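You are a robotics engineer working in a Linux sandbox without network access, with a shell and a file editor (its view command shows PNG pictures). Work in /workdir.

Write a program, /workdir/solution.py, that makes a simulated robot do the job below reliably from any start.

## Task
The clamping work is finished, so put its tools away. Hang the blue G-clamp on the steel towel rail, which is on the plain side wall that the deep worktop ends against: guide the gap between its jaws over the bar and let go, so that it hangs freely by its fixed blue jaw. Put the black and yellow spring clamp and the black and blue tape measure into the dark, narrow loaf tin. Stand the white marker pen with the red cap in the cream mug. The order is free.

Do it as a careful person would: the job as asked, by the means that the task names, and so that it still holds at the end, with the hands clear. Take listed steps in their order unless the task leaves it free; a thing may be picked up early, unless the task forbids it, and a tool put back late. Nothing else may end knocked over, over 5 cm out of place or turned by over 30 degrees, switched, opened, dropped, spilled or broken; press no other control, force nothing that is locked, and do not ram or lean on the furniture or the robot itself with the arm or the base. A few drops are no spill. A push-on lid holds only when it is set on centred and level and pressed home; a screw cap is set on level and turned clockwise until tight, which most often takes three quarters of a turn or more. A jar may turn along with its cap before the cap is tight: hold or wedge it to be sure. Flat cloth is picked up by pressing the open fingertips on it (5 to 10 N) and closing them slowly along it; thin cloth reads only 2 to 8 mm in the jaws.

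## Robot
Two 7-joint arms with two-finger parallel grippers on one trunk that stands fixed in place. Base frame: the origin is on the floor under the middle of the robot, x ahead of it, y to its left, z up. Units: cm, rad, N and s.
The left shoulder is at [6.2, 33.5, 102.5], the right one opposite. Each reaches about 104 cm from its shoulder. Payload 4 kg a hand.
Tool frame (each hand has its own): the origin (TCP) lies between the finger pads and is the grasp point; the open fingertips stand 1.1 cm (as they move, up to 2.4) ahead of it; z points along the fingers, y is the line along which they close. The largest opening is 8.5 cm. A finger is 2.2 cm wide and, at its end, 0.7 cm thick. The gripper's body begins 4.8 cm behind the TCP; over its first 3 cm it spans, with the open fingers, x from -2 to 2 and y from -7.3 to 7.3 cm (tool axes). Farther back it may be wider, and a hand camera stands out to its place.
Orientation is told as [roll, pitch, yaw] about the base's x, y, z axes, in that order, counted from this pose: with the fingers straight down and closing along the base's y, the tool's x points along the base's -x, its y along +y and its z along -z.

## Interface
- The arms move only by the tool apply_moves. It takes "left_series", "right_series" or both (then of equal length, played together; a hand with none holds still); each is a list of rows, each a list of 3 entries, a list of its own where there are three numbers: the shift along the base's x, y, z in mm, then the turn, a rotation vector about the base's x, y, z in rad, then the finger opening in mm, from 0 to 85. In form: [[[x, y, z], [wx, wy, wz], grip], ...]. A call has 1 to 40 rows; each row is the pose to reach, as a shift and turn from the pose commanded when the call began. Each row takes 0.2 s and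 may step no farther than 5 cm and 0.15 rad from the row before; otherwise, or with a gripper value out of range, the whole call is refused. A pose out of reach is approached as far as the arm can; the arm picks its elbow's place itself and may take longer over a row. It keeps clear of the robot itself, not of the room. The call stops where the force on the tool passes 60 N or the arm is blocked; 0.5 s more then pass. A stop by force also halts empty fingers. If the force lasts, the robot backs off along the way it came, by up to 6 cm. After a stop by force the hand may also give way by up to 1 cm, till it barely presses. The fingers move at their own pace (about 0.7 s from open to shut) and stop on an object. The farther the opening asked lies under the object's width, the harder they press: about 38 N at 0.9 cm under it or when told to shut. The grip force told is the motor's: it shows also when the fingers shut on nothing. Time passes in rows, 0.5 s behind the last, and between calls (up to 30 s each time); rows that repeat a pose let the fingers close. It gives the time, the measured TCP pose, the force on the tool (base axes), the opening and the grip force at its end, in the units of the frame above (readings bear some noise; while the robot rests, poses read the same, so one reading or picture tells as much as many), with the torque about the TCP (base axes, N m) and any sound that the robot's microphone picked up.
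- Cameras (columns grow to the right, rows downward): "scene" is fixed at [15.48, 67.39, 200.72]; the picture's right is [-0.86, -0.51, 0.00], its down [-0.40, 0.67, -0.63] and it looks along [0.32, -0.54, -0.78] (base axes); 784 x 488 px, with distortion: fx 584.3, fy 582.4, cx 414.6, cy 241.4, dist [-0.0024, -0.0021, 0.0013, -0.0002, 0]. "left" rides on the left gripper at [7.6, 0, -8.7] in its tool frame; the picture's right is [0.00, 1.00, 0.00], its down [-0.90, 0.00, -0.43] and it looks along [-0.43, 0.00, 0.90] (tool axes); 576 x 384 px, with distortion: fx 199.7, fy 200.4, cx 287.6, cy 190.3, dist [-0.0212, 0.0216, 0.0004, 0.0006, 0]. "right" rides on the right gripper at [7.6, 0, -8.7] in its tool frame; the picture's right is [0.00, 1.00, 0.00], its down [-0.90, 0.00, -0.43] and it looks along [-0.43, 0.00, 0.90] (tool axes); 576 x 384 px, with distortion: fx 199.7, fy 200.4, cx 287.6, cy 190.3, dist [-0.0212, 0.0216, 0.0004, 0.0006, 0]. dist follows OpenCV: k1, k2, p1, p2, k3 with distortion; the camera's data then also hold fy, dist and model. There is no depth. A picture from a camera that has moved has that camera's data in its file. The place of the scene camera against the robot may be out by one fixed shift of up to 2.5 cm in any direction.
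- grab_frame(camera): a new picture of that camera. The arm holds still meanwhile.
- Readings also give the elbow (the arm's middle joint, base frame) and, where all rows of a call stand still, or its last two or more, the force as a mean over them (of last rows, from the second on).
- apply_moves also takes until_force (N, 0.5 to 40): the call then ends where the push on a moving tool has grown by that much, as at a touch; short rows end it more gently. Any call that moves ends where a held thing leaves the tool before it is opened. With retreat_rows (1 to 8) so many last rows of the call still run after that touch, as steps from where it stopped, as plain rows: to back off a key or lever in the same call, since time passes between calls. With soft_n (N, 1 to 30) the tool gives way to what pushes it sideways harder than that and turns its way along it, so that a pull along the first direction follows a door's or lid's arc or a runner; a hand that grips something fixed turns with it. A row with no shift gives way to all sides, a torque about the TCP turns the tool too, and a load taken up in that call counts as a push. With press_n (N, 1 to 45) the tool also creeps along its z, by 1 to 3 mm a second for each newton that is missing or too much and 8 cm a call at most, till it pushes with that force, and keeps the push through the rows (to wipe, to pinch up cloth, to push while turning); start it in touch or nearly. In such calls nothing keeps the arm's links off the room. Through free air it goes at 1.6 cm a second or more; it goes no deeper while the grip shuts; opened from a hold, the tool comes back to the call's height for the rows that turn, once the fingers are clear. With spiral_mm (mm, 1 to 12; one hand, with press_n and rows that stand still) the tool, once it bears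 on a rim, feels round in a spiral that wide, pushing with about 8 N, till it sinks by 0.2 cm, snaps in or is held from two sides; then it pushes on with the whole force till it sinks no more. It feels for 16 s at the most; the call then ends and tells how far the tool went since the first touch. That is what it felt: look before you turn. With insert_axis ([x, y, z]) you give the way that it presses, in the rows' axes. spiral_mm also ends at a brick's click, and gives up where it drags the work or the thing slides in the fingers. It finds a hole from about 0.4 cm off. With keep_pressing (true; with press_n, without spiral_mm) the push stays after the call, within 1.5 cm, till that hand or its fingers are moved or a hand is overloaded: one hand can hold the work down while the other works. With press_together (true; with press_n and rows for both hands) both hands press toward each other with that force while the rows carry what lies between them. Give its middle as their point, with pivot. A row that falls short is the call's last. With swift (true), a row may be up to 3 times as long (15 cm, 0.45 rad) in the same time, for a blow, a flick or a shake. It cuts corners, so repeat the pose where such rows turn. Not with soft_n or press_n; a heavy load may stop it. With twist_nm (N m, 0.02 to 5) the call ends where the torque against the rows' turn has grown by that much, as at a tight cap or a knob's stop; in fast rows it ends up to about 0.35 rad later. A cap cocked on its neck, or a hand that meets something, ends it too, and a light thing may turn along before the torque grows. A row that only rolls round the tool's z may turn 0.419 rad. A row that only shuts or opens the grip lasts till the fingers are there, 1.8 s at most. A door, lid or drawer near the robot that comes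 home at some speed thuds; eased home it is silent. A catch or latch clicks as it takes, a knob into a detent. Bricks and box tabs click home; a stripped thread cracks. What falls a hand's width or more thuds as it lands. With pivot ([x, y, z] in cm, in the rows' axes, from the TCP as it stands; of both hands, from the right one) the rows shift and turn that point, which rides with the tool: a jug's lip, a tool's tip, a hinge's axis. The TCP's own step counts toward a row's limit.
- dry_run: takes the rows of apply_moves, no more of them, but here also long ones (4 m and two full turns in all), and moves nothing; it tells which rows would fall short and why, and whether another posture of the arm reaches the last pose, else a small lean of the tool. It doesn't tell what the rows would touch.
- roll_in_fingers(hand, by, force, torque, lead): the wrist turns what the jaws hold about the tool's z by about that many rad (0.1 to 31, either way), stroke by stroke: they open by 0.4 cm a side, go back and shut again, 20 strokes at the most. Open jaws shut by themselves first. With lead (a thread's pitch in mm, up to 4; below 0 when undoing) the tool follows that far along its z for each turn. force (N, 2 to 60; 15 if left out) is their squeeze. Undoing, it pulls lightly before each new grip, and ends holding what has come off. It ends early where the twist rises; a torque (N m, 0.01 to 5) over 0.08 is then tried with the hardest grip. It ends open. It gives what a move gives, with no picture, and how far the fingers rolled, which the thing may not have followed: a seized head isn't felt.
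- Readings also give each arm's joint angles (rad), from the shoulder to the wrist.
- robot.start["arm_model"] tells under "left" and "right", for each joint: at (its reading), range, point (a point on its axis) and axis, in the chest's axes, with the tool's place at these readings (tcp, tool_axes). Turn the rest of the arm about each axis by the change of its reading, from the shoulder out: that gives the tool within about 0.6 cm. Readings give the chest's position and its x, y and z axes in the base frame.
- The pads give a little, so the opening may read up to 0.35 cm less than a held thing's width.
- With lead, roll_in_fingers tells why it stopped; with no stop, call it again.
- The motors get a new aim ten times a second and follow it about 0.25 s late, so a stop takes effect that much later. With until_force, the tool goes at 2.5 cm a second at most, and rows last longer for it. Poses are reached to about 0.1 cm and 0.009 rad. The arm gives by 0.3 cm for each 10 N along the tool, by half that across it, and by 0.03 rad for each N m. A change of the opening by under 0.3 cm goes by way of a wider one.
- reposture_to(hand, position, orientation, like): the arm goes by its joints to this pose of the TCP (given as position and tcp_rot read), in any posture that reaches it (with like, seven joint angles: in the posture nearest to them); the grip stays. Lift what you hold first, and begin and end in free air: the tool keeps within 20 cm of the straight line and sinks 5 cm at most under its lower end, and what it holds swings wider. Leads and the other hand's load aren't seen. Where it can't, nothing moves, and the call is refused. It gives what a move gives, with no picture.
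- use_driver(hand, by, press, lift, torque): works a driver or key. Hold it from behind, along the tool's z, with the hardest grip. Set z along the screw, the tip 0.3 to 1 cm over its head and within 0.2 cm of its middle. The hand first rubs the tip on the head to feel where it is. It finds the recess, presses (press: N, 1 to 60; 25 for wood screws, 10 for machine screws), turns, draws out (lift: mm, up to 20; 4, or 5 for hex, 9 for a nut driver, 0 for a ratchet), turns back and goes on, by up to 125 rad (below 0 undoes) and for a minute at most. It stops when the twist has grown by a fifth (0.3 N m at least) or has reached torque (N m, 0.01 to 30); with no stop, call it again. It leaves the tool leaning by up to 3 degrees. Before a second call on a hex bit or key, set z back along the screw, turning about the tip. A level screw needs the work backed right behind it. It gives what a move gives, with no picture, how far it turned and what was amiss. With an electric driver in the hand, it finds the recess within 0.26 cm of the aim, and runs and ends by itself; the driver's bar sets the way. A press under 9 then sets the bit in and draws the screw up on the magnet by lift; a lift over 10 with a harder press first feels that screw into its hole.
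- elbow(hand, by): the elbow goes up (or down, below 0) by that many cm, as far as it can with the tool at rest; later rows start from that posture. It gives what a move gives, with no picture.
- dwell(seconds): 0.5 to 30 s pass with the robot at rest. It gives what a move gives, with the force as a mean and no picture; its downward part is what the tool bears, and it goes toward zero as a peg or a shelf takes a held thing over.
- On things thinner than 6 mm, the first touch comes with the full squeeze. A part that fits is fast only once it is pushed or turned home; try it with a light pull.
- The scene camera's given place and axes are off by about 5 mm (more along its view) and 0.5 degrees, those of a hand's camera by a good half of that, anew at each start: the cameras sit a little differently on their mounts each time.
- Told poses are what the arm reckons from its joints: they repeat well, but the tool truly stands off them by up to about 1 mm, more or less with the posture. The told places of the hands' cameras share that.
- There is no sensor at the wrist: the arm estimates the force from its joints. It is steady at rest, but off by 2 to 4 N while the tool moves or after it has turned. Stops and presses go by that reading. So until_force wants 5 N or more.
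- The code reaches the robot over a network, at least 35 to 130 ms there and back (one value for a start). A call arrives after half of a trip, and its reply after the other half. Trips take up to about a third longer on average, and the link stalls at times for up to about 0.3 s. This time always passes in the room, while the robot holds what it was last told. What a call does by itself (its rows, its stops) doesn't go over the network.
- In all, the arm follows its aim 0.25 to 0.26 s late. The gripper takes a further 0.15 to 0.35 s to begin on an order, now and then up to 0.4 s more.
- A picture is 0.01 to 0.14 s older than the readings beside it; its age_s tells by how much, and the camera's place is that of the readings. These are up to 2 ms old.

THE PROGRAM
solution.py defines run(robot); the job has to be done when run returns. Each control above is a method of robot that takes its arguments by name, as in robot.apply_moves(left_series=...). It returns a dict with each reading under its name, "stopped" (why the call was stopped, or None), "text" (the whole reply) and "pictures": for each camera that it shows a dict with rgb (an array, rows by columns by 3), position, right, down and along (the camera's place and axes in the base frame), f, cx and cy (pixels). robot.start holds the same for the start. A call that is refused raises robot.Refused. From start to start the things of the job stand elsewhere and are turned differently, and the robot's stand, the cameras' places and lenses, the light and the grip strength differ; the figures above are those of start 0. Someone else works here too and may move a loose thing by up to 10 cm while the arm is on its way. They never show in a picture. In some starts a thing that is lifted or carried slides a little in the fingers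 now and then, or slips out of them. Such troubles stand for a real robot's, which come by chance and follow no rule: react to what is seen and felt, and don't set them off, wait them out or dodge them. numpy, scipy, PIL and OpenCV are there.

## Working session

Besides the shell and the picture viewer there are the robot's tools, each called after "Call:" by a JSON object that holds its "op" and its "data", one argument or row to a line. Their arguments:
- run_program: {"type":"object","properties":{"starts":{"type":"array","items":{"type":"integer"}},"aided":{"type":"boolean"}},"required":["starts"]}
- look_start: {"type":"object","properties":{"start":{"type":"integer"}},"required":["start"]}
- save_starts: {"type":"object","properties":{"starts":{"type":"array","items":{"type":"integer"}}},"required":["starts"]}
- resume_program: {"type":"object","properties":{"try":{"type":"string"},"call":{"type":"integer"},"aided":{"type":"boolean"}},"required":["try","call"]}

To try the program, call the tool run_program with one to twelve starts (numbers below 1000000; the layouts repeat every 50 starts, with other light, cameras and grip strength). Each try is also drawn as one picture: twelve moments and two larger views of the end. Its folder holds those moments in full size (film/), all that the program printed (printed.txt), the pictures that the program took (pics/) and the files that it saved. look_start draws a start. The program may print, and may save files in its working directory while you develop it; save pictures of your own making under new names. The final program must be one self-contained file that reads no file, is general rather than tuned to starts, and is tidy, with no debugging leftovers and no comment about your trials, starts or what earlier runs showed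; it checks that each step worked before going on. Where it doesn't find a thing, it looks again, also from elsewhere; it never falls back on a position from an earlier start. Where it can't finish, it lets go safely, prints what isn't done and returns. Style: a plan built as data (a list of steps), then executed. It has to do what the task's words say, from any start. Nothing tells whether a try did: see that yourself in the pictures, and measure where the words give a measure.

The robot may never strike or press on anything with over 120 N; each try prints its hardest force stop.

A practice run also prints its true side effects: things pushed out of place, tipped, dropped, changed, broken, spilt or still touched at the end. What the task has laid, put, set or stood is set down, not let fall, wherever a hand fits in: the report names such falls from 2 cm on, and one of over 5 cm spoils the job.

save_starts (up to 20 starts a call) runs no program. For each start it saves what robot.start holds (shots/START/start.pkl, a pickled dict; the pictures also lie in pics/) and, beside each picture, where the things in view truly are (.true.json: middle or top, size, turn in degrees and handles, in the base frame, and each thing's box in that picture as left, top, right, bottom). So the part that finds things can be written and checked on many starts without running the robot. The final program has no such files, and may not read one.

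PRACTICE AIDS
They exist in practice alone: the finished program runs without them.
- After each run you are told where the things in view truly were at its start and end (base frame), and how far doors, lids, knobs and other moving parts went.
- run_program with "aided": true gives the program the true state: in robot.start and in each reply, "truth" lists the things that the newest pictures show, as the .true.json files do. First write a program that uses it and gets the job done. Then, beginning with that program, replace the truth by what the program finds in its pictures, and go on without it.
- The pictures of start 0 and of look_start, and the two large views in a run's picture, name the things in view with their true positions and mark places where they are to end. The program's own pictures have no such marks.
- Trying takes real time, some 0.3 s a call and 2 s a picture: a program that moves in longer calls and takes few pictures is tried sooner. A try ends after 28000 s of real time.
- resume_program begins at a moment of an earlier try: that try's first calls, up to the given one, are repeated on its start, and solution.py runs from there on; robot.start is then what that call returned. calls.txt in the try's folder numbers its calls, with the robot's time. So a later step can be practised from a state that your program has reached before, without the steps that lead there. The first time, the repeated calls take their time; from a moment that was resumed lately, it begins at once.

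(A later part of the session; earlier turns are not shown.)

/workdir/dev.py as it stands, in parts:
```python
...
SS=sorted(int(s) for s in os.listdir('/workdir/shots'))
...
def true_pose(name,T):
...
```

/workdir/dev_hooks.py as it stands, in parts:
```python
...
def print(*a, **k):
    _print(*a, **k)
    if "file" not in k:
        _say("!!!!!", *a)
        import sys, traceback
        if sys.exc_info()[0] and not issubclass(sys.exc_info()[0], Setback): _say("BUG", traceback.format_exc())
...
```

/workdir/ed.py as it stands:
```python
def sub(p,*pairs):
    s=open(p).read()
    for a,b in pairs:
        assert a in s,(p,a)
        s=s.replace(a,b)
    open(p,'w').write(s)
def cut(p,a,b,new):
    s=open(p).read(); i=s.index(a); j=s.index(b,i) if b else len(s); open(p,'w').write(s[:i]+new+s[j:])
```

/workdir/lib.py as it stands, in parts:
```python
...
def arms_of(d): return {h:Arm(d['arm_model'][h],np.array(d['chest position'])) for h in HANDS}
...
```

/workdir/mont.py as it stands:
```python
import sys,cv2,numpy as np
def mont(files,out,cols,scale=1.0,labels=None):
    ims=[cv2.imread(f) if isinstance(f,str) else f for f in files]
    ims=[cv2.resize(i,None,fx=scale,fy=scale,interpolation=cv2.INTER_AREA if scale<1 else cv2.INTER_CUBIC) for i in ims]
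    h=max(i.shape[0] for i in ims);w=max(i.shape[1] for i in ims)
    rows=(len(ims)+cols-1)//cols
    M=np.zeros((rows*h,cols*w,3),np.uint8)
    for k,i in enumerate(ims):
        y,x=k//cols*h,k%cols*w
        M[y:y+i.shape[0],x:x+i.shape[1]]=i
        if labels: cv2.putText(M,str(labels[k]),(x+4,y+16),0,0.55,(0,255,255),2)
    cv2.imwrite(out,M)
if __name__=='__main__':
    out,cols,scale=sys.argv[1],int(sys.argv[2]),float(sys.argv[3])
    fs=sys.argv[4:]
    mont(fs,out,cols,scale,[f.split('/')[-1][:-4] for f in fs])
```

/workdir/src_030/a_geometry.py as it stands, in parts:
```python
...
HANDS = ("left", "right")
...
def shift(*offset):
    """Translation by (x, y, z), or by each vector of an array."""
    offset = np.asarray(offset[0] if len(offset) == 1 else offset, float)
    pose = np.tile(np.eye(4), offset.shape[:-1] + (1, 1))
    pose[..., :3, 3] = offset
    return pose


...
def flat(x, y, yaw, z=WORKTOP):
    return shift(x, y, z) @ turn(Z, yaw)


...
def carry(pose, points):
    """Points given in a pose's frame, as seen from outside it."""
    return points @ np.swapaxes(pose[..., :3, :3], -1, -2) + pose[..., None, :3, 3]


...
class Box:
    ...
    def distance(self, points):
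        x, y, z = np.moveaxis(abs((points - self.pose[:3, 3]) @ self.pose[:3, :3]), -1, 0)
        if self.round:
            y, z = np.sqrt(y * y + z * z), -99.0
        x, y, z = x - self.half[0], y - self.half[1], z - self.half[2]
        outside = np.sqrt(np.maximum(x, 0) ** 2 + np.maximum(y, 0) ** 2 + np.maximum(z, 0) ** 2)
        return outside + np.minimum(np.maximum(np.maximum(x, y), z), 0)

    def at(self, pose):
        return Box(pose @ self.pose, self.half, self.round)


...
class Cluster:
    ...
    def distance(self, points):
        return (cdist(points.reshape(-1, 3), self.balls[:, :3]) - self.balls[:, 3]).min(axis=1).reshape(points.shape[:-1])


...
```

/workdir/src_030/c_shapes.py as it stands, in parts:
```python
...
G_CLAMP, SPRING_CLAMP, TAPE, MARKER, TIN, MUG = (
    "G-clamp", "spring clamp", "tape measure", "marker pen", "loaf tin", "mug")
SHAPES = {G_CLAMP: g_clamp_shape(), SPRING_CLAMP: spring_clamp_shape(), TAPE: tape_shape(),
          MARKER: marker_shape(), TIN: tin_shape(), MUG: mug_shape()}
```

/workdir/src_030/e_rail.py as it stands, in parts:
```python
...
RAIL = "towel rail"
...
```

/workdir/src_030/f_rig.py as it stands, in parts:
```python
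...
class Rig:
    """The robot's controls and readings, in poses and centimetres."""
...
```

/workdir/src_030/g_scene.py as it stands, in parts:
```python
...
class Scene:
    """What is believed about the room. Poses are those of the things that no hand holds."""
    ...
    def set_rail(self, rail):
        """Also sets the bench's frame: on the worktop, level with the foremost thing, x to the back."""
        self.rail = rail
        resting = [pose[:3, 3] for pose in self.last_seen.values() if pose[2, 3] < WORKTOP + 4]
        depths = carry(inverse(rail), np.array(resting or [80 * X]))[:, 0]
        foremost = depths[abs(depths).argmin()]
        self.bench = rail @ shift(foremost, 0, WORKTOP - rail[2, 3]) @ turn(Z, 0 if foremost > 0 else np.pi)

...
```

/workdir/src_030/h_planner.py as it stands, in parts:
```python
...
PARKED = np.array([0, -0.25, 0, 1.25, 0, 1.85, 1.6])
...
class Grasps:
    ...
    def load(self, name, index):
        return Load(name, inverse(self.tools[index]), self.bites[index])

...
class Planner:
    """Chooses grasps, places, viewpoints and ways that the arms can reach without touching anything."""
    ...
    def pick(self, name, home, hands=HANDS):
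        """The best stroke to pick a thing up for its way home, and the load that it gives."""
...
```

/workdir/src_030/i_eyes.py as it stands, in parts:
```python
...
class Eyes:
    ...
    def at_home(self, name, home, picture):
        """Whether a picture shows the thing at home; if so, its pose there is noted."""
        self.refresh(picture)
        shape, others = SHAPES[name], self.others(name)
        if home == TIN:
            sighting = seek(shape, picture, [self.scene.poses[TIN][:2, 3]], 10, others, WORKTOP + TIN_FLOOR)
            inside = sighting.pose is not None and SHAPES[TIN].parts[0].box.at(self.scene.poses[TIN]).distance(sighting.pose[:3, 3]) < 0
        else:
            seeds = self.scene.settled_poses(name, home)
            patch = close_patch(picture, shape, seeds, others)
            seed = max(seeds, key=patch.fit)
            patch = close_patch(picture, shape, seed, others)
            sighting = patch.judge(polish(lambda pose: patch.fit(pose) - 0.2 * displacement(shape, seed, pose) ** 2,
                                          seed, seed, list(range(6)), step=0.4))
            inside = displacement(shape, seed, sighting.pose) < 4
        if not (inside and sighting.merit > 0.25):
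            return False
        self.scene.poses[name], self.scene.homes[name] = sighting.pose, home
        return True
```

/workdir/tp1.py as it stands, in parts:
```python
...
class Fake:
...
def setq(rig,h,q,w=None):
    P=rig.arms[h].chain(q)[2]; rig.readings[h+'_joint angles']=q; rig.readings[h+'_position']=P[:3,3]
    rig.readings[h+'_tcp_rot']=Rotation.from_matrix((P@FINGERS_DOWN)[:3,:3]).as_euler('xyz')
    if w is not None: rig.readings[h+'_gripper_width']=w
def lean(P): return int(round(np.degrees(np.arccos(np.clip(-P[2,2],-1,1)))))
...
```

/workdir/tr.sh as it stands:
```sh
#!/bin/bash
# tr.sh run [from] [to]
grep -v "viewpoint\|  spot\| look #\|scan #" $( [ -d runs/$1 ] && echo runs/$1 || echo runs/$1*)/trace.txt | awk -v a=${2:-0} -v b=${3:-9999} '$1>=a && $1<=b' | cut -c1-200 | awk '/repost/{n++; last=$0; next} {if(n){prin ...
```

```bash
cd /workdir && python3 - <<'EOF'
from ed import sub
sub('src/i_eyes.py',("""            inside = sighting.pose is not None and SHAPES[TIN].parts[0].box.at(self.scene.poses[TIN]).distance(sighting.pose[:3, 3]) < 0
""","""            tin = SHAPES[TIN].parts[0].box.at(self.scene.poses[TIN])
            inside = sighting.pose is not None and tin.distance(carry(sighting.pose, shape.middles)).max() < 1
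"""))
EOF
grep -n "PICK\|!!!!!" runs/030_start51/trace.txt | head -12; grep -n "PICK\|!!!!!" runs/030_start55/trace.txt | head -24; grep -n "PICK G\|!!!!!" runs/030_start63/trace.txt | head -24; ls runs/030_start51 runs/030_start51/film; cat drops.py
```

```text
67:  47.6  24 PICK G-clamp left c19.3 lean30 w2.3 at[-3.6 -0.1  0.2] z[-0.    0.59 -0.81] y[1. 0. 0.] bite0.84
82:  72.1  25 !!!!! hang the G-clamp on the towel rail: the G-clamp is no longer where it was
95:  77.8  27 !!!!! hang the G-clamp on the towel rail: no grasp of the G-clamp leads to the towel rail
106:  81.6  29 !!!!! hang the G-clamp on the towel rail: no grasp of the G-clamp leads to the towel rail
117:  86.1  31 !!!!! hang the G-clamp on the towel rail: no grasp of the G-clamp leads to the towel rail
127:  89.9  33 !!!!! hang the G-clamp on the towel rail: no grasp of the G-clamp leads to the towel rail
132:  89.9  43 PICK spring clamp left c4.6 lean24 w1.5 at[-2.1  2.7  0. ] z[ 0.4  -0.09 -0.91] y[-0.22 -0.97  0.  ] bite1.10
184: 157.6  57 PICK tape measure left c2.5 lean12 w3.5 at[ 0.2  0.  -0.1] z[ 0.21  0.   -0.98] y[-0.  1.  0.] bite1.79
242: 233.2  67 PICK marker pen left c1.8 lean24 w1.8 at[4.8 0.  0.5] z[-0.41 -0.   -0.91] y[-0.  1.  0.] bite0.49
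314: 313.6  77 !!!!! hang the G-clamp on the towel rail: no grasp of the G-clamp leads to the towel rail
323: 316.1  78 !!!!! hang the G-clamp on the towel rail: no grasp of the G-clamp leads to the towel rail
331: 319.6  79 !!!!! hang the G-clamp on the towel rail: no grasp of the G-clamp leads to the towel rail
74:  56.6  27 PICK G-clamp left c11.5 lean24 w7.7 at[ 0.7  1.  -0.6] z[ 0.41  0.   -0.91] y[ 0. -1.  0.] bite0.41
90:  86.8  28 !!!!! hang the G-clamp on the towel rail: the G-clamp left the fingers
104:  93.7  38 PICK G-clamp left c12.6 lean24 w7.7 at[ 0.7  1.  -0.6] z[ 0.41  0.   -0.91] y[-0.  1.  0.] bite0.41
127: 139.8  47 !!!!! hang the G-clamp on the towel rail: the G-clamp left the fingers
148: 163.0  55 !!!!! hang the G-clamp on the towel rail: no grasp of the G-clamp leads to the towel rail
156: 167.0  57 !!!!! hang the G-clamp on the towel rail: no grasp of the G-clamp leads to the towel rail
164: 170.9  59 !!!!! hang the G-clamp on the towel rail: no grasp of the G-clamp leads to the towel rail
180: 177.0  66 PICK spring clamp left c4.8 lean16 w1.5 at[-2.1  2.7  0.2] z[-0.2   0.05 -0.98] y[-0.22 -0.97 -0.  ] bite0.65
244: 259.2  85 PICK tape measure left c2.8 lean12 w3.5 at[ 0.2  0.  -0.1] z[ 0.21  0.   -0.98] y[-0.  1.  0.] bite1.79
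303: 335.4  95 PICK marker pen left c1.9 lean0 w1.8 at[ 4.6  0.  -0. ] z[ 0.  0. -1.] y[-0.  1.  0.] bite0.95
317: 353.0  96 !!!!! stand the marker pen in the mug: the marker pen is no longer where it was
329: 358.7  98 PICK marker pen left c2.0 lean12 w1.8 at[4.6 0.  0.2] z[-0.21 -0.   -0.98] y[-0.  1.  0.] bite0.85
399: 449.2 106 !!!!! hang the G-clamp on the towel rail: no grasp of the G-clamp leads to the towel rail
407: 452.8 107 !!!!! hang the G-clamp on the towel rail: no grasp of the G-clamp leads to the towel rail
415: 457.5 109 !!!!! hang the G-clamp on the towel rail: no grasp of the G-clamp leads to the towel rail
423: 462.3 111 !!!!! hang the G-clamp on the towel rail: no grasp of the G-clamp leads to the towel rail
431: 466.4 112 !!!!! hang the G-clamp on the towel rail: no grasp of the G-clamp leads to the towel rail
450: 483.7 114 !!!!! hang the G-clamp on the towel rail: no grasp of the G-clamp leads to the towel rail
458: 487.3 116 !!!!! hang the G-clamp on the towel rail: no grasp of the G-clamp leads to the towel rail
466: 491.6 118 !!!!! hang the G-clamp on the towel rail: no grasp of the G-clamp leads to the towel rail
474: 494.6 120 !!!!! hang the G-clamp on the towel rail: no grasp of the G-clamp leads to the towel rail
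482: 498.4 121 !!!!! hang the G-clamp on the towel rail: no grasp of the G-clamp leads to the towel rail
491: 506.9 121 !!!!! Not done: hang the G-clamp on the towel rail
66:  54.0  32 PICK G-clamp right c21.4 lean36 w2.2 at[2.9 3.7 0.7] z[-0.59 -0.   -0.81] y[-0.  1.  0.] bite0.32
90:  99.9  40 !!!!! hang the G-clamp on the towel rail: the G-clamp left the fingers
104: 107.8  51 PICK G-clamp left c10.2 lean12 w7.7 at[0.2 1.  0.8] z[-0.21 -0.    0.98] y[-0. -1. -0.] bite0.51
122: 144.8  55 !!!!! hang the G-clamp on the towel rail: the G-clamp left the fingers
136: 152.5  67 PICK G-clamp left c10.2 lean0 w7.7 at[0.4 1.  1.1] z[0. 0. 1.] y[-0.  1.  0.] bite0.62
157: 193.4  71 !!!!! hang the G-clamp on the towel rail: the G-clamp left the fingers
171: 201.2  82 PICK G-clamp left c10.0 lean21 w2.3 at[-3.6  0.1  0.1] z[-0.    0.21  0.98] y[-1.  0. -0.] bite1.04
211: 265.0  91 !!!!! hang the G-clamp on the towel rail: the right hand has no way to the towel rail in this grasp
279: 375.8 138 !!!!! put the spring clamp into the loaf tin: the spring clamp left the fingers
306: 406.7 151 !!!!! put the tape measure into the loaf tin: the tape measure is no longer where it was
349: 457.6 170 !!!!! put the tape measure into the loaf tin: the loaf tin is no longer where it was
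468: 579.4 196 PICK G-clamp left c11.7 lean12 w7.7 at[ 0.6  1.  -0.8] z[ 0.21  0.   -0.98] y[-0.  1.  0.] bite0.51
484: 607.0 199 !!!!! hang the G-clamp on the towel rail: the G-clamp left the fingers
499: 621.1 207 PICK G-clamp left c12.0 lean12 w7.7 at[ 0.6  1.  -0.8] z[ 0.21  0.   -0.98] y[ 0. -1.  0.] bite0.51
581: 739.1 219 !!!!! All the tools are put away.
runs/030_start51:
calls.txt
film
film.png
pics
printed.txt
recs.pkl
solution.py
start.pkl
trace.txt

runs/030_start51/film:
00_0s.png
01_18s.png
02_40s.png
03_68s.png
04_90s.png
05_124s.png
06_148s.png
07_177s.png
08_210s.png
09_261s.png
10_292s.png
11_360s.png
import glob,re,sys
for f in sorted(glob.glob('runs/0[12]*/trace.txt')):
    if int(f[5:8])<int(sys.argv[1]) or f[5:8]=='020': continue
    L=open(f).read().split('\n'); pick=None; t0=None; last=None; prev=None
    for i,l in enumerate(L):
        if 'PICK' in l or 'HANDOVER at' in l: pick=re.sub(' +',' ',l)[10:]; t0=None
        m=re.search(r'(apply_|repost) (\w) \(([-\d. ]+) y.*?w([\d.]+)/(\d+)',l)
        if m and int(m[5])>10 and float(m[4])>.6:
            if t0 is None: t0=float(l.split()[0])
            last=(m[3],m[4],m[5],float(l.split()[0]))
        if m: prev=m[3]
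        if 'left the fingers' in l and '!!!!!' in l and t0:
            print(f[5:-10],l.split(': the')[-1][:9],'t+%.0f'%(last[3]-t0),'last',last[:3],'at',prev,'|',pick[-60:])
```

```bash
cd /workdir && python3 - <<'EOF'
import cv2,numpy as np,glob
a=cv2.imread('runs/030_start51/film/11_360s.png'); b=cv2.imread(sorted(glob.glob('runs/030_start55/film/*'))[-1])
print(a.shape,b.shape)
cv2.imwrite('view/o.png',np.hstack([a,b]))
EOF
cat tp1.py; cat dev.py | head -60
```

```text
(400, 640, 3) (400, 640, 3)
from lib import *
import warnings; warnings.simplefilter("ignore")
class Fake:
    Refused=RuntimeError
    def __init__(s,d): s.start=d
def setq(rig,h,q,w=None):
    P=rig.arms[h].chain(q)[2]; rig.readings[h+'_joint angles']=q; rig.readings[h+'_position']=P[:3,3]
    rig.readings[h+'_tcp_rot']=Rotation.from_matrix((P@FINGERS_DOWN)[:3,:3]).as_euler('xyz')
    if w is not None: rig.readings[h+'_gripper_width']=w
def lean(P): return int(round(np.degrees(np.arccos(np.clip(-P[2,2],-1,1)))))
def desc(G):
    g=inverse(G.pose); p=g[:3,3]+g[:3,2]*1.5; return '(%.1f,%.0f %s)'%(p[0],p[1],'xyz'[abs(g[:3,1]).argmax()])
def trial(s,jit=0,seed=0,only=None):
    d,T=load(s); rig=Rig(Fake(d)); sc=Scene(); rng=np.random.default_rng(seed)
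    sc.poses={n:true_pose(n,T) for n in SHAPES if true_pose(n,T) is not None}
    if MUG not in sc.poses: sc.poses[MUG]=sc.poses[TIN]@shift(-25,-8,0) if (sc.poses[TIN]@shift(-25,0,0))[1,3]>sc.poses[TIN][1,3] else sc.poses[TIN]@shift(25,8,0)
    for n in (only or []):
        if jit: a=rng.uniform(0,7); sc.poses[n]=shift(sc.poses[n][:3,3]+jit*np.array([np.cos(a),np.sin(a),0]))@turn(Z,rng.uniform(0,7))@shift(-sc.poses[n][:3,3])@sc.poses[n]
    sc.taken_from=dict(sc.poses); sc.last_seen=dict(sc.poses); sc.set_rail(true_pose('towel rail',T)); pl=Planner(rig,sc); out=[]; notes=[]
    def go(st):
        o=other(st.hand)
        r=pl.route(st.hand,st.posture)
        if r is None: raise Setback('route')
        if st.hand in rig.loads and rig.loads[st.hand].name==G_CLAMP:
            W=np.concatenate([np.linspace(a,b,15) for a,b in zip(r,r[1:])]); P=rig.arms[st.hand].chain(W)[2]@rig.loads[st.hand].pose
            N=EASY_SQUEEZE*np.sqrt(pl._present_grasp(st.hand).strain(SHAPES[G_CLAMP],P)); off=sc.exposure(P)>.5; D=-rig.arms[st.hand].chain(W)[2][:,2,2]; notes.append('N%d/%d,d%.1f,M%.1f'%(N.max(),N[off].max(initial=0),D[off].max(initial=0),np.sqrt(rig.arms[st.hand].overload(*rig.arms[st.hand].chain(W)[:2],7.).max())))
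        setq(rig,st.hand,st.posture); return len(r)-2
    for h in HANDS: go(pl.parked[h])
    for n,home in ((G_CLAMP,RAIL),(SPRING_CLAMP,TIN),(TAPE,TIN),(MARKER,MUG)):
        if only and n not in only: continue
        t0=time.time(); txt=n[:2]+':'
        try:
            st,G=pl.pick(n,home); h=st.hand; v=go(st)
            txt+='%s%s l%d r%d c%.1f'%(h[0].upper(),desc(G),lean(st.keys[2]),np.degrees(abs(np.arcsin(st.keys[2][2,1]))),st.cost)+(' rear%d'%np.degrees(apart(st.keys[2],st.keys[5])[1]+.01)).replace(' rear0','')
            q=st.posture
            for K in st.keys: q=rig.arms[h].follow(q,K,8)[0]
            rig.loads[h]=G; txt+=' b%.2f'%G.bite; setq(rig,h,q,st.width); del sc.poses[n]
            for k in range(3):
                st=pl.place(h,home); lim=st.cost if st else np.inf
                ho=pl.handover(h,home,lim,k==1) if lim>HANDOVER_COST+1.5 and k<2 else None
                if not ho: break
                v+=go(ho[0]); setq(rig,other(h),rig.joints(other(h)),ho[1].opening); v+=go(ho[1]); del rig.loads[h]; setq(rig,h,rig.arms[h].follow(ho[0].posture,ho[0].keys[1])[0]); g=h; h=other(h)
                rig.loads[h]=ho[2]; setq(rig,h,rig.arms[h].follow(ho[1].posture,ho[1].keys[1])[0],ho[1].width); v+=go(pl.parked[g]); txt+=' >%s%s e%.1f'%(h[0].upper(),desc(ho[2]),sc.exposure(ho[1].keys[1]@ho[2].pose))+'(%d,%d)'%tuple((inverse(sc.bench)@ho[1].keys[1]@ho[2].pose)[[0,2],3])
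            if st is None: raise Setback('no place')
            v+=go(st); P=st.keys[3]@rig.loads[h].pose; sc.poses[n]=P; sc.homes[n]=home; del rig.loads[h]
            txt+=' put l%d c%.1f'%(lean(st.keys[3]),st.cost)+(' z%.1f'%(P[2,3]-90) if home==TIN else ' sk%d'%np.degrees(wrap(yaw_of(inverse(sc.rail)@P@turn(Z,np.pi/2))-np.pi/2)) if home==RAIL else '')
            if home==TIN: sc.poses[n]=flat(P[0,3],P[1,3],yaw_of(P),90.4)@SHAPES[n].rests[0]
            v+=go(pl.parked[h]); txt+=' v%d'%v
        except Setback as e: txt+=' FAIL '+str(e); rig.loads.clear(); [setq(rig,h,pl.parked[h].posture) for h in HANDS]
        out.append(txt+' %.0fs'%(time.time()-t0))
    print(s,*out,' '.join(notes),sep=' | ',flush=True)
if __name__=='__main__':
    only=[n for n in SHAPES if n[:2] in os.environ.get('ONLY','')]
    for s in map(int,sys.argv[1:]): trial(s,only=only,jit=float(os.environ.get('JIT',0)),seed=s+100*int(os.environ.get('SEED',0)))
import json,pickle,os,numpy as np
def load(s):
    d=pickle.load(open(f'/workdir/shots/{s}/start.pkl','rb'))
    T={}
    for c in ['scene','left','right']:
        for t in json.load(open(f'/workdir/shots/{s}/pics/000_{c}.true.json'))['things']: T.setdefault(t['name'],t)
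    return d,T
SS=sorted(int(s) for s in os.listdir('/workdir/shots'))
import cv2
def proj(c,P):
    P=np.asarray(P,float); d=P-c['position']
    z=d@c['along']; x=d@c['right']/z; y=d@c['down']/z
    k1,k2,p1,p2,k3=c['dist']; r=x*x+y*y; s=1+k1*r+k2*r*r+k3*r**3
    return np.stack([c['f']*(x*s+2*p1*x*y+p2*(r+2*x*x))+c['cx'],c['fy']*(y*s+p1*(r+2*y*y)+2*p2*x*y)+c['cy']],-1)
def ortho(c,o,ex,ey,xr,yr,ppc=35,grid=True):
    xs=np.arange(xr[0],xr[1],1/ppc); ys=np.arange(yr[1],yr[0],-1/ppc)
    P=np.array(o)+xs[None,:,None]*np.array(ex)+ys[:,None,None]*np.array(ey)
    uv=proj(c,P).astype(np.float32)
    im=cv2.remap(c['rgb'][...,::-1].copy(),uv[...,0],uv[...,1],cv2.INTER_CUBIC)
    im=np.clip(im*1.35,0,255).astype(np.uint8)
    if grid:
        for x in range(int(np.ceil(xr[0])),int(xr[1])+1):
            for y in range(int(np.ceil(yr[0])),int(yr[1])+1):
                cv2.circle(im,(int((x-xr[0])*ppc),int((yr[1]-y)*ppc)),2 if x%5==0 and y%5==0 else 1,(0,0,255) if x*y==0 else (0,255,0),-1)
    return im
def fr(t,z):
    a=np.radians(t['yaw']); c=t.get('centre',t.get('top'))
    return [c[0],c[1],z],[np.cos(a),np.sin(a),0],[-np.sin(a),np.cos(a),0]
def ray(c,u,v): return c['along']+c['right']*(u-c['cx'])/c['f']+c['down']*(v-c['cy'])/c['fy']
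def onz(c,u,v,z):
    d=ray(c,u,v); return c['position']+d*(z-c['position'][2])/d[2]
def onx(c,u,v,x):
    d=ray(c,u,v); return c['position']+d*(x-c['position'][0])/d[0]
def pic(path):
    c=json.load(open(path[:-4]+'.json')); c={k:(np.array(v) if isinstance(v,list) else v) for k,v in c.items()}
    c['rgb']=cv2.imread(path)[...,::-1].copy(); return c
TN={'G-clamp':'g clamp','spring clamp':'spring clamp','tape measure':'tape measure','marker pen':'marker pen','loaf tin':'loaf tin','mug':'mug'}
def true_pose(name,T):
    t=T.get(TN.get(name,name))
    if t is None: return None
    a=np.radians(t['yaw']); c=np.array(t.get('centre',t.get('top')),float)
    P=np.eye(4); P[:2,:2]=[[np.cos(a),-np.sin(a)],[np.sin(a),np.cos(a)]]
    if name=='spring clamp': c+=P[:3,1]*-2.15; c[2]+=.05
    if name=='mug':
        if 'centre' in t: c+=P[:3,0]*-1.85
        c[2]=90
    if name=='loaf tin': c[2]=90
    if name=='towel rail': c[2]=110; P[:2,:2]=P[:2,:2]@[[0,-1],[1,0]]
    P[:3,3]=c
    if name=='G-clamp': P[2,3]=91.05; P[:3,1:3]=P[:3,1:3]@[[np.cos(.1),np.sin(.1)],[-np.sin(.1),np.cos(.1)]]
    return P
```

View /workdir/view/o.png

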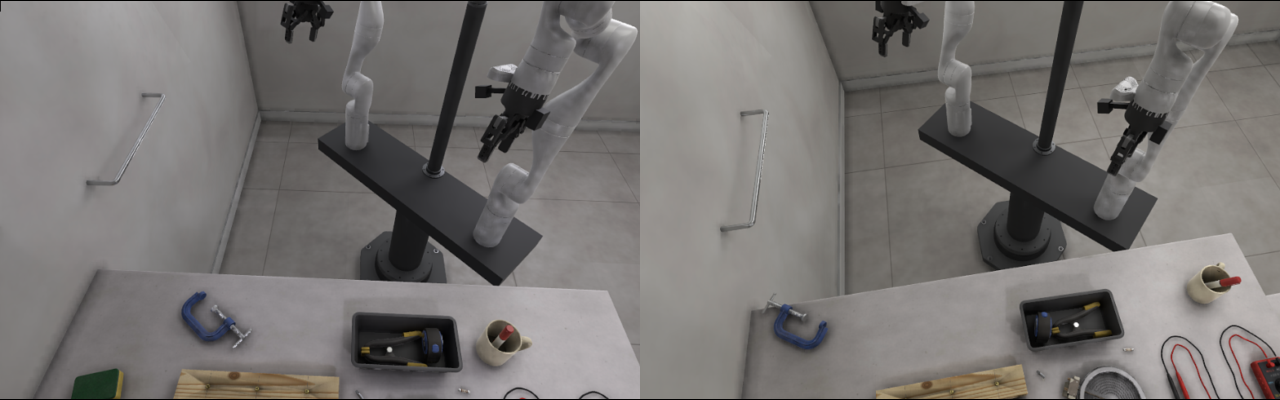

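```bash
cd /workdir && cat > holds.py <<'EOF'
import glob,re,sys
rows=[]
for f in sorted(glob.glob('runs/0[2-9]*/trace.txt')):
    if int(f[5:8])<int(sys.argv[1]): continue
    L=open(f).read().split('\n'); cur=None
    def close(res):
        global cur
        if cur and cur['t0']: rows.append((cur['w'],cur['bite'],f[5:-10],cur['kind'],'c%s'%cur['c'],'l%s'%cur['lean'],'F%d'%cur['F'],'%.0fs'%(cur['t1']-cur['t0']),res))
        cur=None
    for l in L:
        m=re.search(r'PICK G-clamp (\w+) c([\d.]+) lean(\d+) w([\d.]+) at\[(.*?)\].*bite([-\d.]+)',l)
        if m:
            close('?'); at=[float(x) for x in m[5].split()]
            cur=dict(h=m[1][0],c=m[2],lean=m[3],w=float(m[4]),bite=float(m[6]),t0=None,kind='pick',F=0); continue
        if 'PICK' in l: close('?')
        if not cur: continue
        m=re.search(r'(apply_|repost) (\w) \(([-\d. ]+) y.*?w([\d.]+)/(\d+)',l)
        if m and m[2]==cur['h']:
            if int(m[5])>10 and float(m[4])>.6:
                if cur['t0'] is None: cur['t0']=float(l.split()[0])
                cur['t1']=float(l.split()[0]); cur['F']=int(m[5])
            elif cur['t0'] and float(m[4])>.6: close('ok')
        if '!!!!!' in l and ('left the fingers' in l): close('DROP')
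for r in sorted(rows): print(*r)
EOF
python3 holds.py 21
```

```text
2.2 0.24 030_start83 pick c16.4 l37 F43 46s ok
2.2 0.32 030_start63 pick c21.4 l36 F19 12s ok
2.3 0.72 028_start30 pick c10.4 l27 F43 41s ok
2.3 0.76 028_start10 pick c11.5 l45 F24 14s ok
2.3 0.76 028_start17 pick c8.0 l45 F28 46s ok
2.3 0.76 028_start3 pick c10.1 l45 F24 42s ok
2.3 0.76 030_start37 pick c7.9 l45 F39 46s ok
2.3 0.76 030_start67 pick c7.9 l45 F42 45s ok
2.3 0.84 028_start2 pick c15.4 l33 F22 14s ok
2.3 0.84 028_start35 pick c8.1 l36 F32 38s ok
2.3 0.84 028_start52 pick c15.2 l33 F28 14s ok
2.3 1.04 028_start21 pick c7.9 l21 F28 43s ok
2.3 1.04 030_start63 pick c10.0 l21 F19 13s ok
7.7 0.32 030_start102 pick c16.6 l36 F22 12s ok
7.7 0.32 030_start131 pick c13.1 l36 F40 29s ok
7.7 0.32 030_start70 pick c13.4 l36 F39 16s ok
7.7 0.41 028_start36 pick c11.0 l24 F20 61s ok
7.7 0.41 030_start50 pick c13.8 l24 F35 16s ok
7.7 0.41 030_start55 pick c11.5 l24 F41 0s ok
7.7 0.41 030_start55 pick c12.6 l24 F38 4s ok
7.7 0.41 030_start86 pick c11.1 l24 F23 44s ok
7.7 0.51 030_start63 pick c10.2 l12 F15 2s ok
7.7 0.51 030_start63 pick c11.7 l12 F19 0s ok
7.7 0.51 030_start63 pick c12.0 l12 F19 17s ok
7.7 0.62 028_start24 pick c9.8 l0 F19 22s ok
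7.7 0.62 028_start3 pick c9.8 l0 F24 0s ok
7.7 0.62 028_start7 pick c7.2 l0 F20 15s ok
7.7 0.62 030_start107 pick c9.7 l0 F24 15s ok
7.7 0.62 030_start63 pick c10.2 l0 F19 0s ok
```

```bash
cd /workdir && ./tr.sh 030_start55 56 142; ./tr.sh 030_start63 107 195 | cut -c1-150; cat runs/030_start55/printed.txt | tail -5
```

```text
 56.6 21 repost l (60.3 21.9 110.1 y-9) w8.50/0 F [ 9. 1. -1.] x1
 56.6 22 ===== True
 56.6 22 ===== hang the G-clamp on the towel rail
 56.6 27 PICK G-clamp left c11.5 lean24 w7.7 at[ 0.7 1. -0.6] z[ 0.41 0. -0.91] y[ 0. -1. 0.] bite0.41
 71.8 27 repost l (79.9 9.8 103.8 y-24) w8.50/0 F [8. 2. 0.] x3
 76.3 28 mv l (78.0 10.5 96.2 y-23) w8.50/0 F [-1. -1. -0.] 
 76.3 28 confirm #10l G-clamp True
 79.9 28 mv l (79.8 9.8 91.7 y-23) w8.50/0 F [1. 0. 0.] 
 82.0 28 mv l (79.8 9.8 91.8 y-22) w7.60/41 F [ 0. 2. -1.] 
 84.1 28 dwell after: stopped in row 7 (left hand): the held thing left the tool; the commanded pose is now the measured one
 86.8 28 mv l (79.9 9.6 95.0 y-23) w1.99/0 F [ 1. -0. -2.] 
 86.8 28 !!!!! hang the G-clamp on the towel rail: the G-clamp left the fingers
 88.8 28 mv l (79.8 9.8 103.7 y-23) w1.99/0 F [-1. 1. -2.] 
 91.7 29 mv l (79.8 9.7 103.7 y-23) w8.50/0 F [-1. -1. -2.] 
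 93.7 30 repost l (71.7 8.0 113.3 y-9) w8.50/0 F [ 1. 1. -3.] x1
 93.7 38 PICK G-clamp left c12.6 lean24 w7.7 at[ 0.7 1. -0.6] z[ 0.41 0. -0.91] y[-0. 1. 0.] bite0.41
 112.3 38 repost l (80.1 9.8 103.8 y156) w8.50/0 F [-8. -2. -0.] x3
 118.7 41 mv l (78.5 10.1 96.2 y154) w8.50/0 F [1. 3. 0.] 
 118.7 42 confirm #14l G-clamp True
 122.9 42 mv l (80.3 9.2 91.8 y155) w8.50/0 F [ 0. 0. -0.] 
 125.0 42 mv l (80.3 9.4 91.9 y155) w7.56/41 F [1. 1. 2.] 
 127.0 42 mv l (80.2 9.1 95.0 y154) w7.51/38 F [ 0. 0. -6.] 
 128.8 42 mv l (80.4 9.4 103.8 y154) w7.51/38 F [-2. 0. -6.] 
 128.8 43 fit_load #15l d0.68 at[ 0.6 1. -0.4] z[ 0.38 0.1 -0.92] y[0.02 0.99 0.12]
 128.8 43 PLACE towel rail None 
 128.8 46 HANDOVER at[-3.6 -0. 0.6] z[ 0. -0.21 0.98] y[1. 0. 0.]
 137.0 47 dwell after: stopped (left hand): the held thing left the tool; the commanded pose is now the measured one
 139.8 47 mv l (81.4 4.8 115.7 y110) w1.99/0 F [ 1. -1. -1.] 
 139.8 47 !!!!! hang the G-clamp on the towel rail: the G-clamp left the fingers
 107.8 43 repost r (65.3 6.1 111.0 y38) w8.50/0 F [1. 2. 1.] x1
 107.8 51 PICK G-clamp left c10.2 lean12 w7.7 at[0.2 1. 0.8] z[-0.21 -0. 0.98] y[-0. -1. -0.] bite0.51
 127.0 51 repost l (71.5 12.8 103.5 y-40) w8.50/0 F [ 0. -2. 3.] x4
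 133.2 54 mv l (70.5 13.1 96.5 y-40) w8.50/0 F [ 1. -1. 1.] 
 133.2 55 confirm #14l G-clamp True
 137.0 55 mv l (71.4 12.3 91.6 y-41) w8.50/0 F [-0. 1. 0.] 
 138.8 55 mv l (71.4 12.4 91.6 y-41) w7.91/19 F [2. 2. 2.] 
 140.8 55 mv l (71.2 12.3 95.0 y-41) w7.75/15 F [-0. 0. -7.] 
 142.2 55 dwell after: stopped in row 5 (left hand): the held thing left the tool; the commanded pose is now the measured one
 144.8 55 mv l (71.4 12.3 99.6 y-41) w2.00/0 F [ 0. 1. -0.] 
 144.8 55 !!!!! hang the G-clamp on the towel rail: the G-clamp left the fingers
 149.4 57 mv l (71.4 12.3 99.6 y-41) w8.50/0 F [ 0. 1. -0.] 
 152.5 58 repost l (67.7 18.2 111.6 y-78) w8.50/0 F [-1. 0. -2.] x1
 152.5 67 PICK G-clamp left c10.2 lean0 w7.7 at[0.4 1. 1.1] z[0. 0. 1.] y[-0. 1. 0.] bite0.62
 176.7 68 repost l (68.5 13.6 103.4 y124) w8.50/0 F [-1. 2. -1.] x5
 181.9 70 mv l (69.2 12.9 96.4 y124) w8.50/0 F [-1. -1. -1.] 
 181.9 71 confirm #18l G-clamp True
 185.8 71 mv l (69.3 12.9 91.3 y124) w8.50/0 F [0. 1. 0.] 
 187.6 71 mv l (69.3 12.9 91.5 y125) w7.47/19 F [-1. 0. 2.] 
 189.6 71 mv l (69.3 13.0 94.8 y124) w7.36/1 F [ 1. 1. -1.] 
 190.7 71 dwell after: stopped in row 3 (left hand): the held thing left the tool; the commanded pose is now the measured one
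 193.4 71 mv l (69.3 12.9 97.0 y124) w2.00/0 F [1. 1. 1.] 
 193.4 71 !!!!! hang the G-clamp on the towel rail: the G-clamp left the fingers
hang the G-clamp on the towel rail: no grasp of the G-clamp leads to the towel rail
hang the G-clamp on the towel rail: no grasp of the G-clamp leads to the towel rail
hang the G-clamp on the towel rail: no grasp of the G-clamp leads to the towel rail
Not done: hang the G-clamp on the towel rail
sim time 507 pictures 62
```

```bash
cd /workdir && cat > holds.py <<'EOF'
import glob,re,sys
rows=[]
for f in sorted(glob.glob('runs/0[1-9]*/trace.txt')):
    if int(f[5:8])<int(sys.argv[1]): continue
    L=open(f).read().split('\n'); cur=None
    def close(res):
        global cur
        if cur and cur['t0']: rows.append((cur['w'],int(cur['lean']),f[5:-10],cur['up'],'b'+cur['bite'],'c%s'%cur['c'],'F%d'%cur['F'],'%.0fs'%(cur['t1']-cur['t0']),res))
        cur=None
    for i,l in enumerate(L):
        m=re.search(r'PICK G-clamp (\w+) c([\d.]+) lean(\d+) w([\d.]+) at\[(.*?)\] z\[(.*?)\].*?(bite([-\d.]+))?$',l)
        if m:
            close('?')
            cur=dict(h=m[1][0],c=m[2],lean=m[3],w=float(m[4]),bite=m[8] or '',t0=None,F=0,up='flipped' if float(m[6].split()[2])>0 else ''); continue
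        if 'PICK' in l: close('?')
        if not cur: continue
        m=re.search(r'(apply_|repost) (\w) \(([-\d. ]+) y.*?w([\d.]+)/(\d+)',l)
        if m and m[2]==cur['h']:
            if int(m[5])>10 and float(m[4])>.6:
                if cur['t0'] is None: cur['t0']=float(l.split()[0])
                cur['t1']=float(l.split()[0]); cur['F']=max(cur['F'],int(m[5]))
            elif cur['t0'] and int(m[5])<1: close('DROP z'+m[3].split()[2] if any('left the fingers' in x for x in L[i:i+4]) else 'ok')
for r in sorted(rows): print(*r)
EOF
python3 holds.py 19
```

```text
2.2 21 022_start24  b c8.7 F20 76s DROP z118.5
2.2 28 021_start18  b c10.5 F40 38s ok
2.2 36 030_start63  b0.32 c21.4 F19 12s DROP z113.5
2.2 37 030_start83  b0.24 c16.4 F44 46s ok
2.2 40 022_start33  b c15.0 F37 23s ok
2.2 48 020_start17  b c18.0 F29 16s ok
2.3 21 028_start21  b1.04 c7.9 F29 43s ok
2.3 21 030_start63 flipped b1.04 c10.0 F20 13s ok
2.3 27 028_start30  b0.72 c10.4 F44 41s ok
2.3 33 020_start2  b c9.0 F21 18s ok
2.3 33 028_start2  b0.84 c15.4 F22 14s ok
2.3 33 028_start52  b0.84 c15.2 F29 14s ok
2.3 35 019_start2 flipped b c5.8 F22 80s ok
2.3 35 019_start4  b c7.0 F43 0s ok
2.3 35 021_start11  b c7.1 F35 49s ok
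2.3 35 022_start22  b c8.0 F31 46s ok
2.3 35 022_start32  b c7.8 F43 49s ok
2.3 36 028_start35  b0.84 c8.1 F33 38s ok
2.3 43 020_start17  b c22.0 F29 6s ok
2.3 43 020_start17  b c22.9 F28 0s ok
2.3 44 019_start17  b c5.7 F28 0s ok
2.3 44 019_start17  b c6.2 F29 43s ok
2.3 44 019_start9  b c6.4 F44 46s ok
2.3 44 021_start25  b c7.8 F21 41s ok
2.3 44 023_start34  b c7.9 F41 68s ok
2.3 44 023_start35  b c7.2 F33 38s ok
2.3 44 023_start37  b c6.9 F40 40s ok
2.3 45 028_start10  b0.76 c11.5 F25 14s ok
2.3 45 028_start17  b0.76 c8.0 F29 46s ok
2.3 45 028_start3  b0.76 c10.1 F25 42s ok
2.3 45 030_start37  b0.76 c7.9 F40 46s ok
2.3 45 030_start67  b0.76 c7.9 F43 45s ok
7.7 0 019_start15  b c3.6 F42 39s ok
7.7 0 019_start28  b c3.8 F30 19s ok
7.7 0 019_start3  b c7.6 F25 12s ok
7.7 0 019_start4  b c11.6 F42 10s ok
7.7 0 019_start6  b c7.1 F38 13s ok
7.7 0 020_start23  b c6.1 F26 17s ok
7.7 0 020_start25  b c5.2 F21 18s ok
7.7 0 020_start25 flipped b c5.4 F21 17s ok
7.7 0 021_start19  b c11.1 F44 34s ok
7.7 0 021_start19  b c9.9 F43 37s ok
7.7 0 021_start21  b c5.5 F28 2s DROP z103.9
7.7 0 021_start21  b c6.2 F29 30s ok
7.7 0 021_start21  b c7.2 F28 34s ok
7.7 0 021_start26  b c9.7 F35 0s DROP z94.5
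7.7 0 021_start27  b c10.7 F43 40s ok
7.7 0 021_start27  b c9.3 F43 38s ok
7.7 0 021_start27  b c9.9 F43 43s ok
7.7 0 022_start18  b c9.0 F39 20s ok
7.7 0 022_start19  b c9.7 F43 14s ok
7.7 0 022_start21  b c5.5 F29 16s ok
7.7 0 022_start27  b c9.3 F43 14s ok
7.7 0 023_start38  b c4.9 F37 16s ok
7.7 0 023_start57  b c4.7 F34 29s ok
7.7 0 027_start25  b c1.6 F21 74s ok
7.7 0 027_start25  b c2.2 F21 93s ok
7.7 0 028_start24  b0.62 c9.8 F20 22s ok
7.7 0 028_start3  b0.62 c9.8 F24 0s DROP z94.7
7.7 0 028_start7  b0.62 c7.2 F24 15s ok
7.7 0 030_start107  b0.62 c9.7 F25 15s ok
7.7 0 030_start63 flipped b0.62 c10.2 F19 0s DROP z97.0
7.7 6 020_start22  b c10.1 F31 13s ok
7.7 6 023_start53  b c10.1 F27 15s ok
7.7 6 027_start10  b c2.6 F24 3s DROP z102.4
7.7 6 027_start10  b c3.3 F24 46s DROP z105.1
7.7 12 019_start29  b c7.5 F26 13s ok
7.7 12 019_start29  b c7.8 F26 18s ok
7.7 12 020_start22 flipped b c4.5 F31 23s ok
7.7 12 020_start29  b c6.4 F25 25s ok
7.7 12 021_start10  b c10.9 F24 41s ok
7.7 12 021_start18  b c10.8 F40 39s ok
7.7 12 021_start18  b c9.4 F39 38s ok
7.7 12 021_start19  b c9.4 F43 41s ok
7.7 12 021_start24  b c6.0 F20 37s ok
7.7 12 021_start24  b c7.0 F19 40s ok
7.7 12 021_start24  b c7.7 F20 40s ok
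7.7 12 021_start26  b c11.2 F34 35s ok
7.7 12 021_start26  b c11.8 F34 41s ok
7.7 12 021_start30  b c6.9 F43 30s ok
7.7 12 021_start30  b c7.7 F43 28s ok
7.7 12 022_start19  b c9.4 F43 19s ok
7.7 12 022_start24  b c5.8 F20 0s DROP z94.7
7.7 12 022_start24  b c6.9 F19 4s DROP z115.5
7.7 12 022_start30  b c6.5 F43 11s ok
7.7 12 023_start39  b c6.3 F43 18s ok
7.7 12 023_start69  b c9.3 F35 20s ok
7.7 12 023_start74  b c5.8 F37 38s ok
7.7 12 030_start63  b0.51 c11.7 F19 0s DROP z95.3
7.7 12 030_start63  b0.51 c12.0 F20 17s ok
7.7 12 030_start63 flipped b0.51 c10.2 F19 2s DROP z99.6
7.7 13 019_start12  b c6.0 F38 32s ok
7.7 13 019_start2 flipped b c4.8 F21 0s ok
7.7 13 019_start2 flipped b c5.8 F21 0s ok
7.7 24 019_start8  b c5.9 F39 33s ok
7.7 24 020_start5  b c6.6 F23 21s ok
7.7 24 020_start5 flipped b c6.6 F22 2s ok
7.7 24 020_start5 flipped b c6.9 F22 0s ok
7.7 24 020_start5 flipped b c7.2 F22 0s ok
7.7 24 020_start5 flipped b c7.9 F23 0s ok
7.7 24 020_start5 flipped b c8.4 F22 17s ok
7.7 24 020_start5 flipped b c8.9 F22 2s ok
7.7 24 021_start10  b c6.3 F25 30s ok
7.7 24 021_start10  b c7.3 F25 33s ok
7.7 24 021_start26  b c6.6 F35 15s DROP z104.7
7.7 24 022_start10  b c6.3 F25 33s ok
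7.7 24 022_start26  b c6.8 F34 32s ok
7.7 24 023_start36  b c5.9 F22 13s DROP z118.6
7.7 24 027_start10  b c2.5 F25 44s DROP z115.8
7.7 24 027_start25  b c2.1 F21 66s ok
7.7 24 027_start25  b c3.4 F21 68s ok
7.7 24 027_start5  b c2.4 F22 0s DROP z94.5
7.7 24 028_start36  b0.41 c11.0 F21 61s ok
7.7 24 030_start50  b0.41 c13.8 F35 16s ok
7.7 24 030_start55  b0.41 c11.5 F41 0s DROP z95.0
7.7 24 030_start55  b0.41 c12.6 F41 4s DROP z115.7
7.7 24 030_start86  b0.41 c11.1 F23 44s ok
7.7 36 019_start2  b c12.4 F21 2s ok
7.7 36 019_start31  b c8.0 F40 30s ok
7.7 36 020_start37  b c7.9 F39 14s ok
7.7 36 021_start20  b c11.2 F42 39s ok
7.7 36 021_start20  b c12.3 F43 34s ok
7.7 36 021_start20  b c12.9 F42 37s ok
7.7 36 022_start20  b c11.3 F42 15s ok
7.7 36 023_start52  b c14.3 F29 81s ok
7.7 36 023_start81  b c10.7 F43 29s ok
7.7 36 030_start102  b0.32 c16.6 F22 12s ok
7.7 36 030_start131  b0.32 c13.1 F40 29s ok
7.7 36 030_start70  b0.32 c13.4 F39 16s ok
```

```bash
cd /workdir && cat > gmap.py <<'EOF'
from tp1 import *
s=int(sys.argv[1]); d,T=load(s)
for along in map(float,sys.argv[2:]):
    rig=Rig(Fake(d)); sc=Scene()
    sc.poses={n:true_pose(n,T) for n in SHAPES if true_pose(n,T) is not None}
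    sc.taken_from=dict(sc.poses); sc.last_seen=dict(sc.poses); sc.set_rail(true_pose('towel rail',T)); pl=Planner(rig,sc)
    G=sc.poses[G_CLAMP]; sc.poses={G_CLAMP:G}
    for h in HANDS: setq(rig,h,PARKED)
    P=shift(along*sc.bench[:3,1])@G
    rel=P[:3,3]-rig.arms['left'].shoulder; out=[]
    for yaw in range(0,360,30):
        sc.poses[G_CLAMP]=flat(P[0,3],P[1,3],np.arctan2(rel[1],rel[0])+np.radians(yaw))@SHAPES[G_CLAMP].rests[0]
        try: st,L=pl.pick(G_CLAMP,RAIL); out.append('%s%.1f/%d'%(st.hand[0],st.width,st.cost))
        except Setback: out.append('-')
    print(s,P[:2,3].round(0),'L%.0f R%.0f'%tuple(np.linalg.norm((P[:3,3]-rig.arms[h].shoulder)[:2]) for h in HANDS),*['%-8s'%o for o in out],flush=True)
EOF
(python3 gmap.py 1 0 10 20 30 > /tmp/g1.txt & python3 gmap.py 5 -10 0 10 25 > /tmp/g2.txt; wait); cat /tmp/g1.txt /tmp/g2.txt
```

```text
1 [87. 11.] L83 R92 l7.7/14  l7.7/14  l2.3/15  l2.3/11  l2.3/12  l7.7/13  l7.7/13  l7.7/13  l2.3/17  l2.3/19  l2.3/19  l7.7/14 
1 [80. 18.] L75 R90 l7.7/10  l7.7/11  l7.7/11  l2.3/11  l2.3/11  r2.3/8   l7.7/10  l7.7/11  l7.7/13  l2.3/15  l7.7/14  l7.7/11 
1 [72. 26.] L67 R89 l7.7/10  l7.7/9   l7.7/9   l7.7/9   l7.7/9   r2.3/8   l7.7/9   l7.7/9   l7.7/9   l7.7/9   l7.7/10  l7.7/10 
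1 [65. 33.] L59 R88 l7.7/9   l7.7/9   l7.7/9   l7.7/9   l7.7/9   r2.3/9   l7.7/9   l7.7/9   l7.7/9   l7.7/9   l7.7/9   l7.7/9  
5 [87.  1.] L87 R88 l7.7/14  l7.7/14  l2.3/15  l2.3/11  l2.3/12  r2.3/8   l7.7/12  r7.7/15  r7.7/15  -        l2.3/21  r2.3/26 
5 [80.  8.] L78 R84 l7.7/11  l7.7/11  l2.3/13  l2.3/11  l2.3/11  r2.3/7   l7.7/11  l7.7/11  l2.3/14  l2.3/14  r2.3/14  l7.7/11 
5 [73. 15.] L69 R82 l7.7/10  l7.7/10  l7.7/10  l2.3/10  l7.7/9   r2.3/7   r2.3/8   l7.7/10  l7.7/10  l2.3/14  r2.3/10  l7.7/10 
5 [62. 26.] L56 R81 l7.7/9   l7.7/9   l7.7/9   l7.7/9   l7.7/9   r2.3/8   r2.3/8   l7.7/9   l7.7/9   l7.7/9   l7.7/9   l7.7/9  
```

```bash
cd /workdir && cat > dist.py <<'EOF'
from lib import *
D={n:[] for n in SHAPES}
for s in SS:
    if s>=40: continue
    d,T=load(s); A=arms_of(d)
    for n in SHAPES:
        P=true_pose(n,T)
        if P is not None: D[n].append(min(np.linalg.norm((P[:3,3]-a.shoulder)[:2]) for a in A.values()))
for n in D: print(n,len(D[n]),np.sort(D[n]).round(0).astype(int))
EOF
python3 dist.py; grep -h "no longer where" runs/0{19,2?,30}*/printed.txt | sed 's/.*: //' | sort | uniq -c
```

```text
G-clamp 40 [51 55 56 57 58 59 59 60 60 60 60 61 61 61 61 61 61 62 62 63 65 66 66 66 67 68 69 70 74 76 78 78 79 81 83 84 84 85 87 87]
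spring clamp 40 [35 37 37 38 38 41 41 41 42 42 43 45 45 45 47 48 51 53 55 57 57 57 57 57 58 58 59 59 59 60 60 61 61 62 63 64 64 68 73 77]
tape measure 40 [27 28 28 29 29 30 30 32 32 33 35 36 37 37 37 37 39 39 40 40 42 43 44 45 46 48 48 52 52 52 53 53 56 56 57 59 63 69 70 72]
marker pen 40 [24 27 28 31 35 35 35 36 36 37 37 38 39 39 40 40 42 42 44 45 48 49 50 50 50 50 52 52 52 56 56 59 59 61 62 63 65 68 71 72]
loaf tin 40 [42 44 44 44 44 47 47 49 49 49 51 51 51 52 52 53 53 53 55 57 57 57 57 58 61 64 64 65 65 67 68 68 69 74 74 76 76 80 84 86]
mug 36 [32 34 36 38 39 39 40 40 40 42 42 42 44 44 44 47 47 48 48 49 49 51 52 54 54 61 62 62 62 64 64 66 67 69 75 82]
      1 7.7 0 -0.15 the G-clamp is no longer where it was
      1 7.7 24 0.08 the G-clamp is no longer where it was
     21 the G-clamp is no longer where it was
     11 the loaf tin is no longer where it was
     13 the marker pen is no longer where it was
      2 the mug is no longer where it was
      2 the spring clamp is no longer where it was
      2 the tape measure is no longer where it was
```

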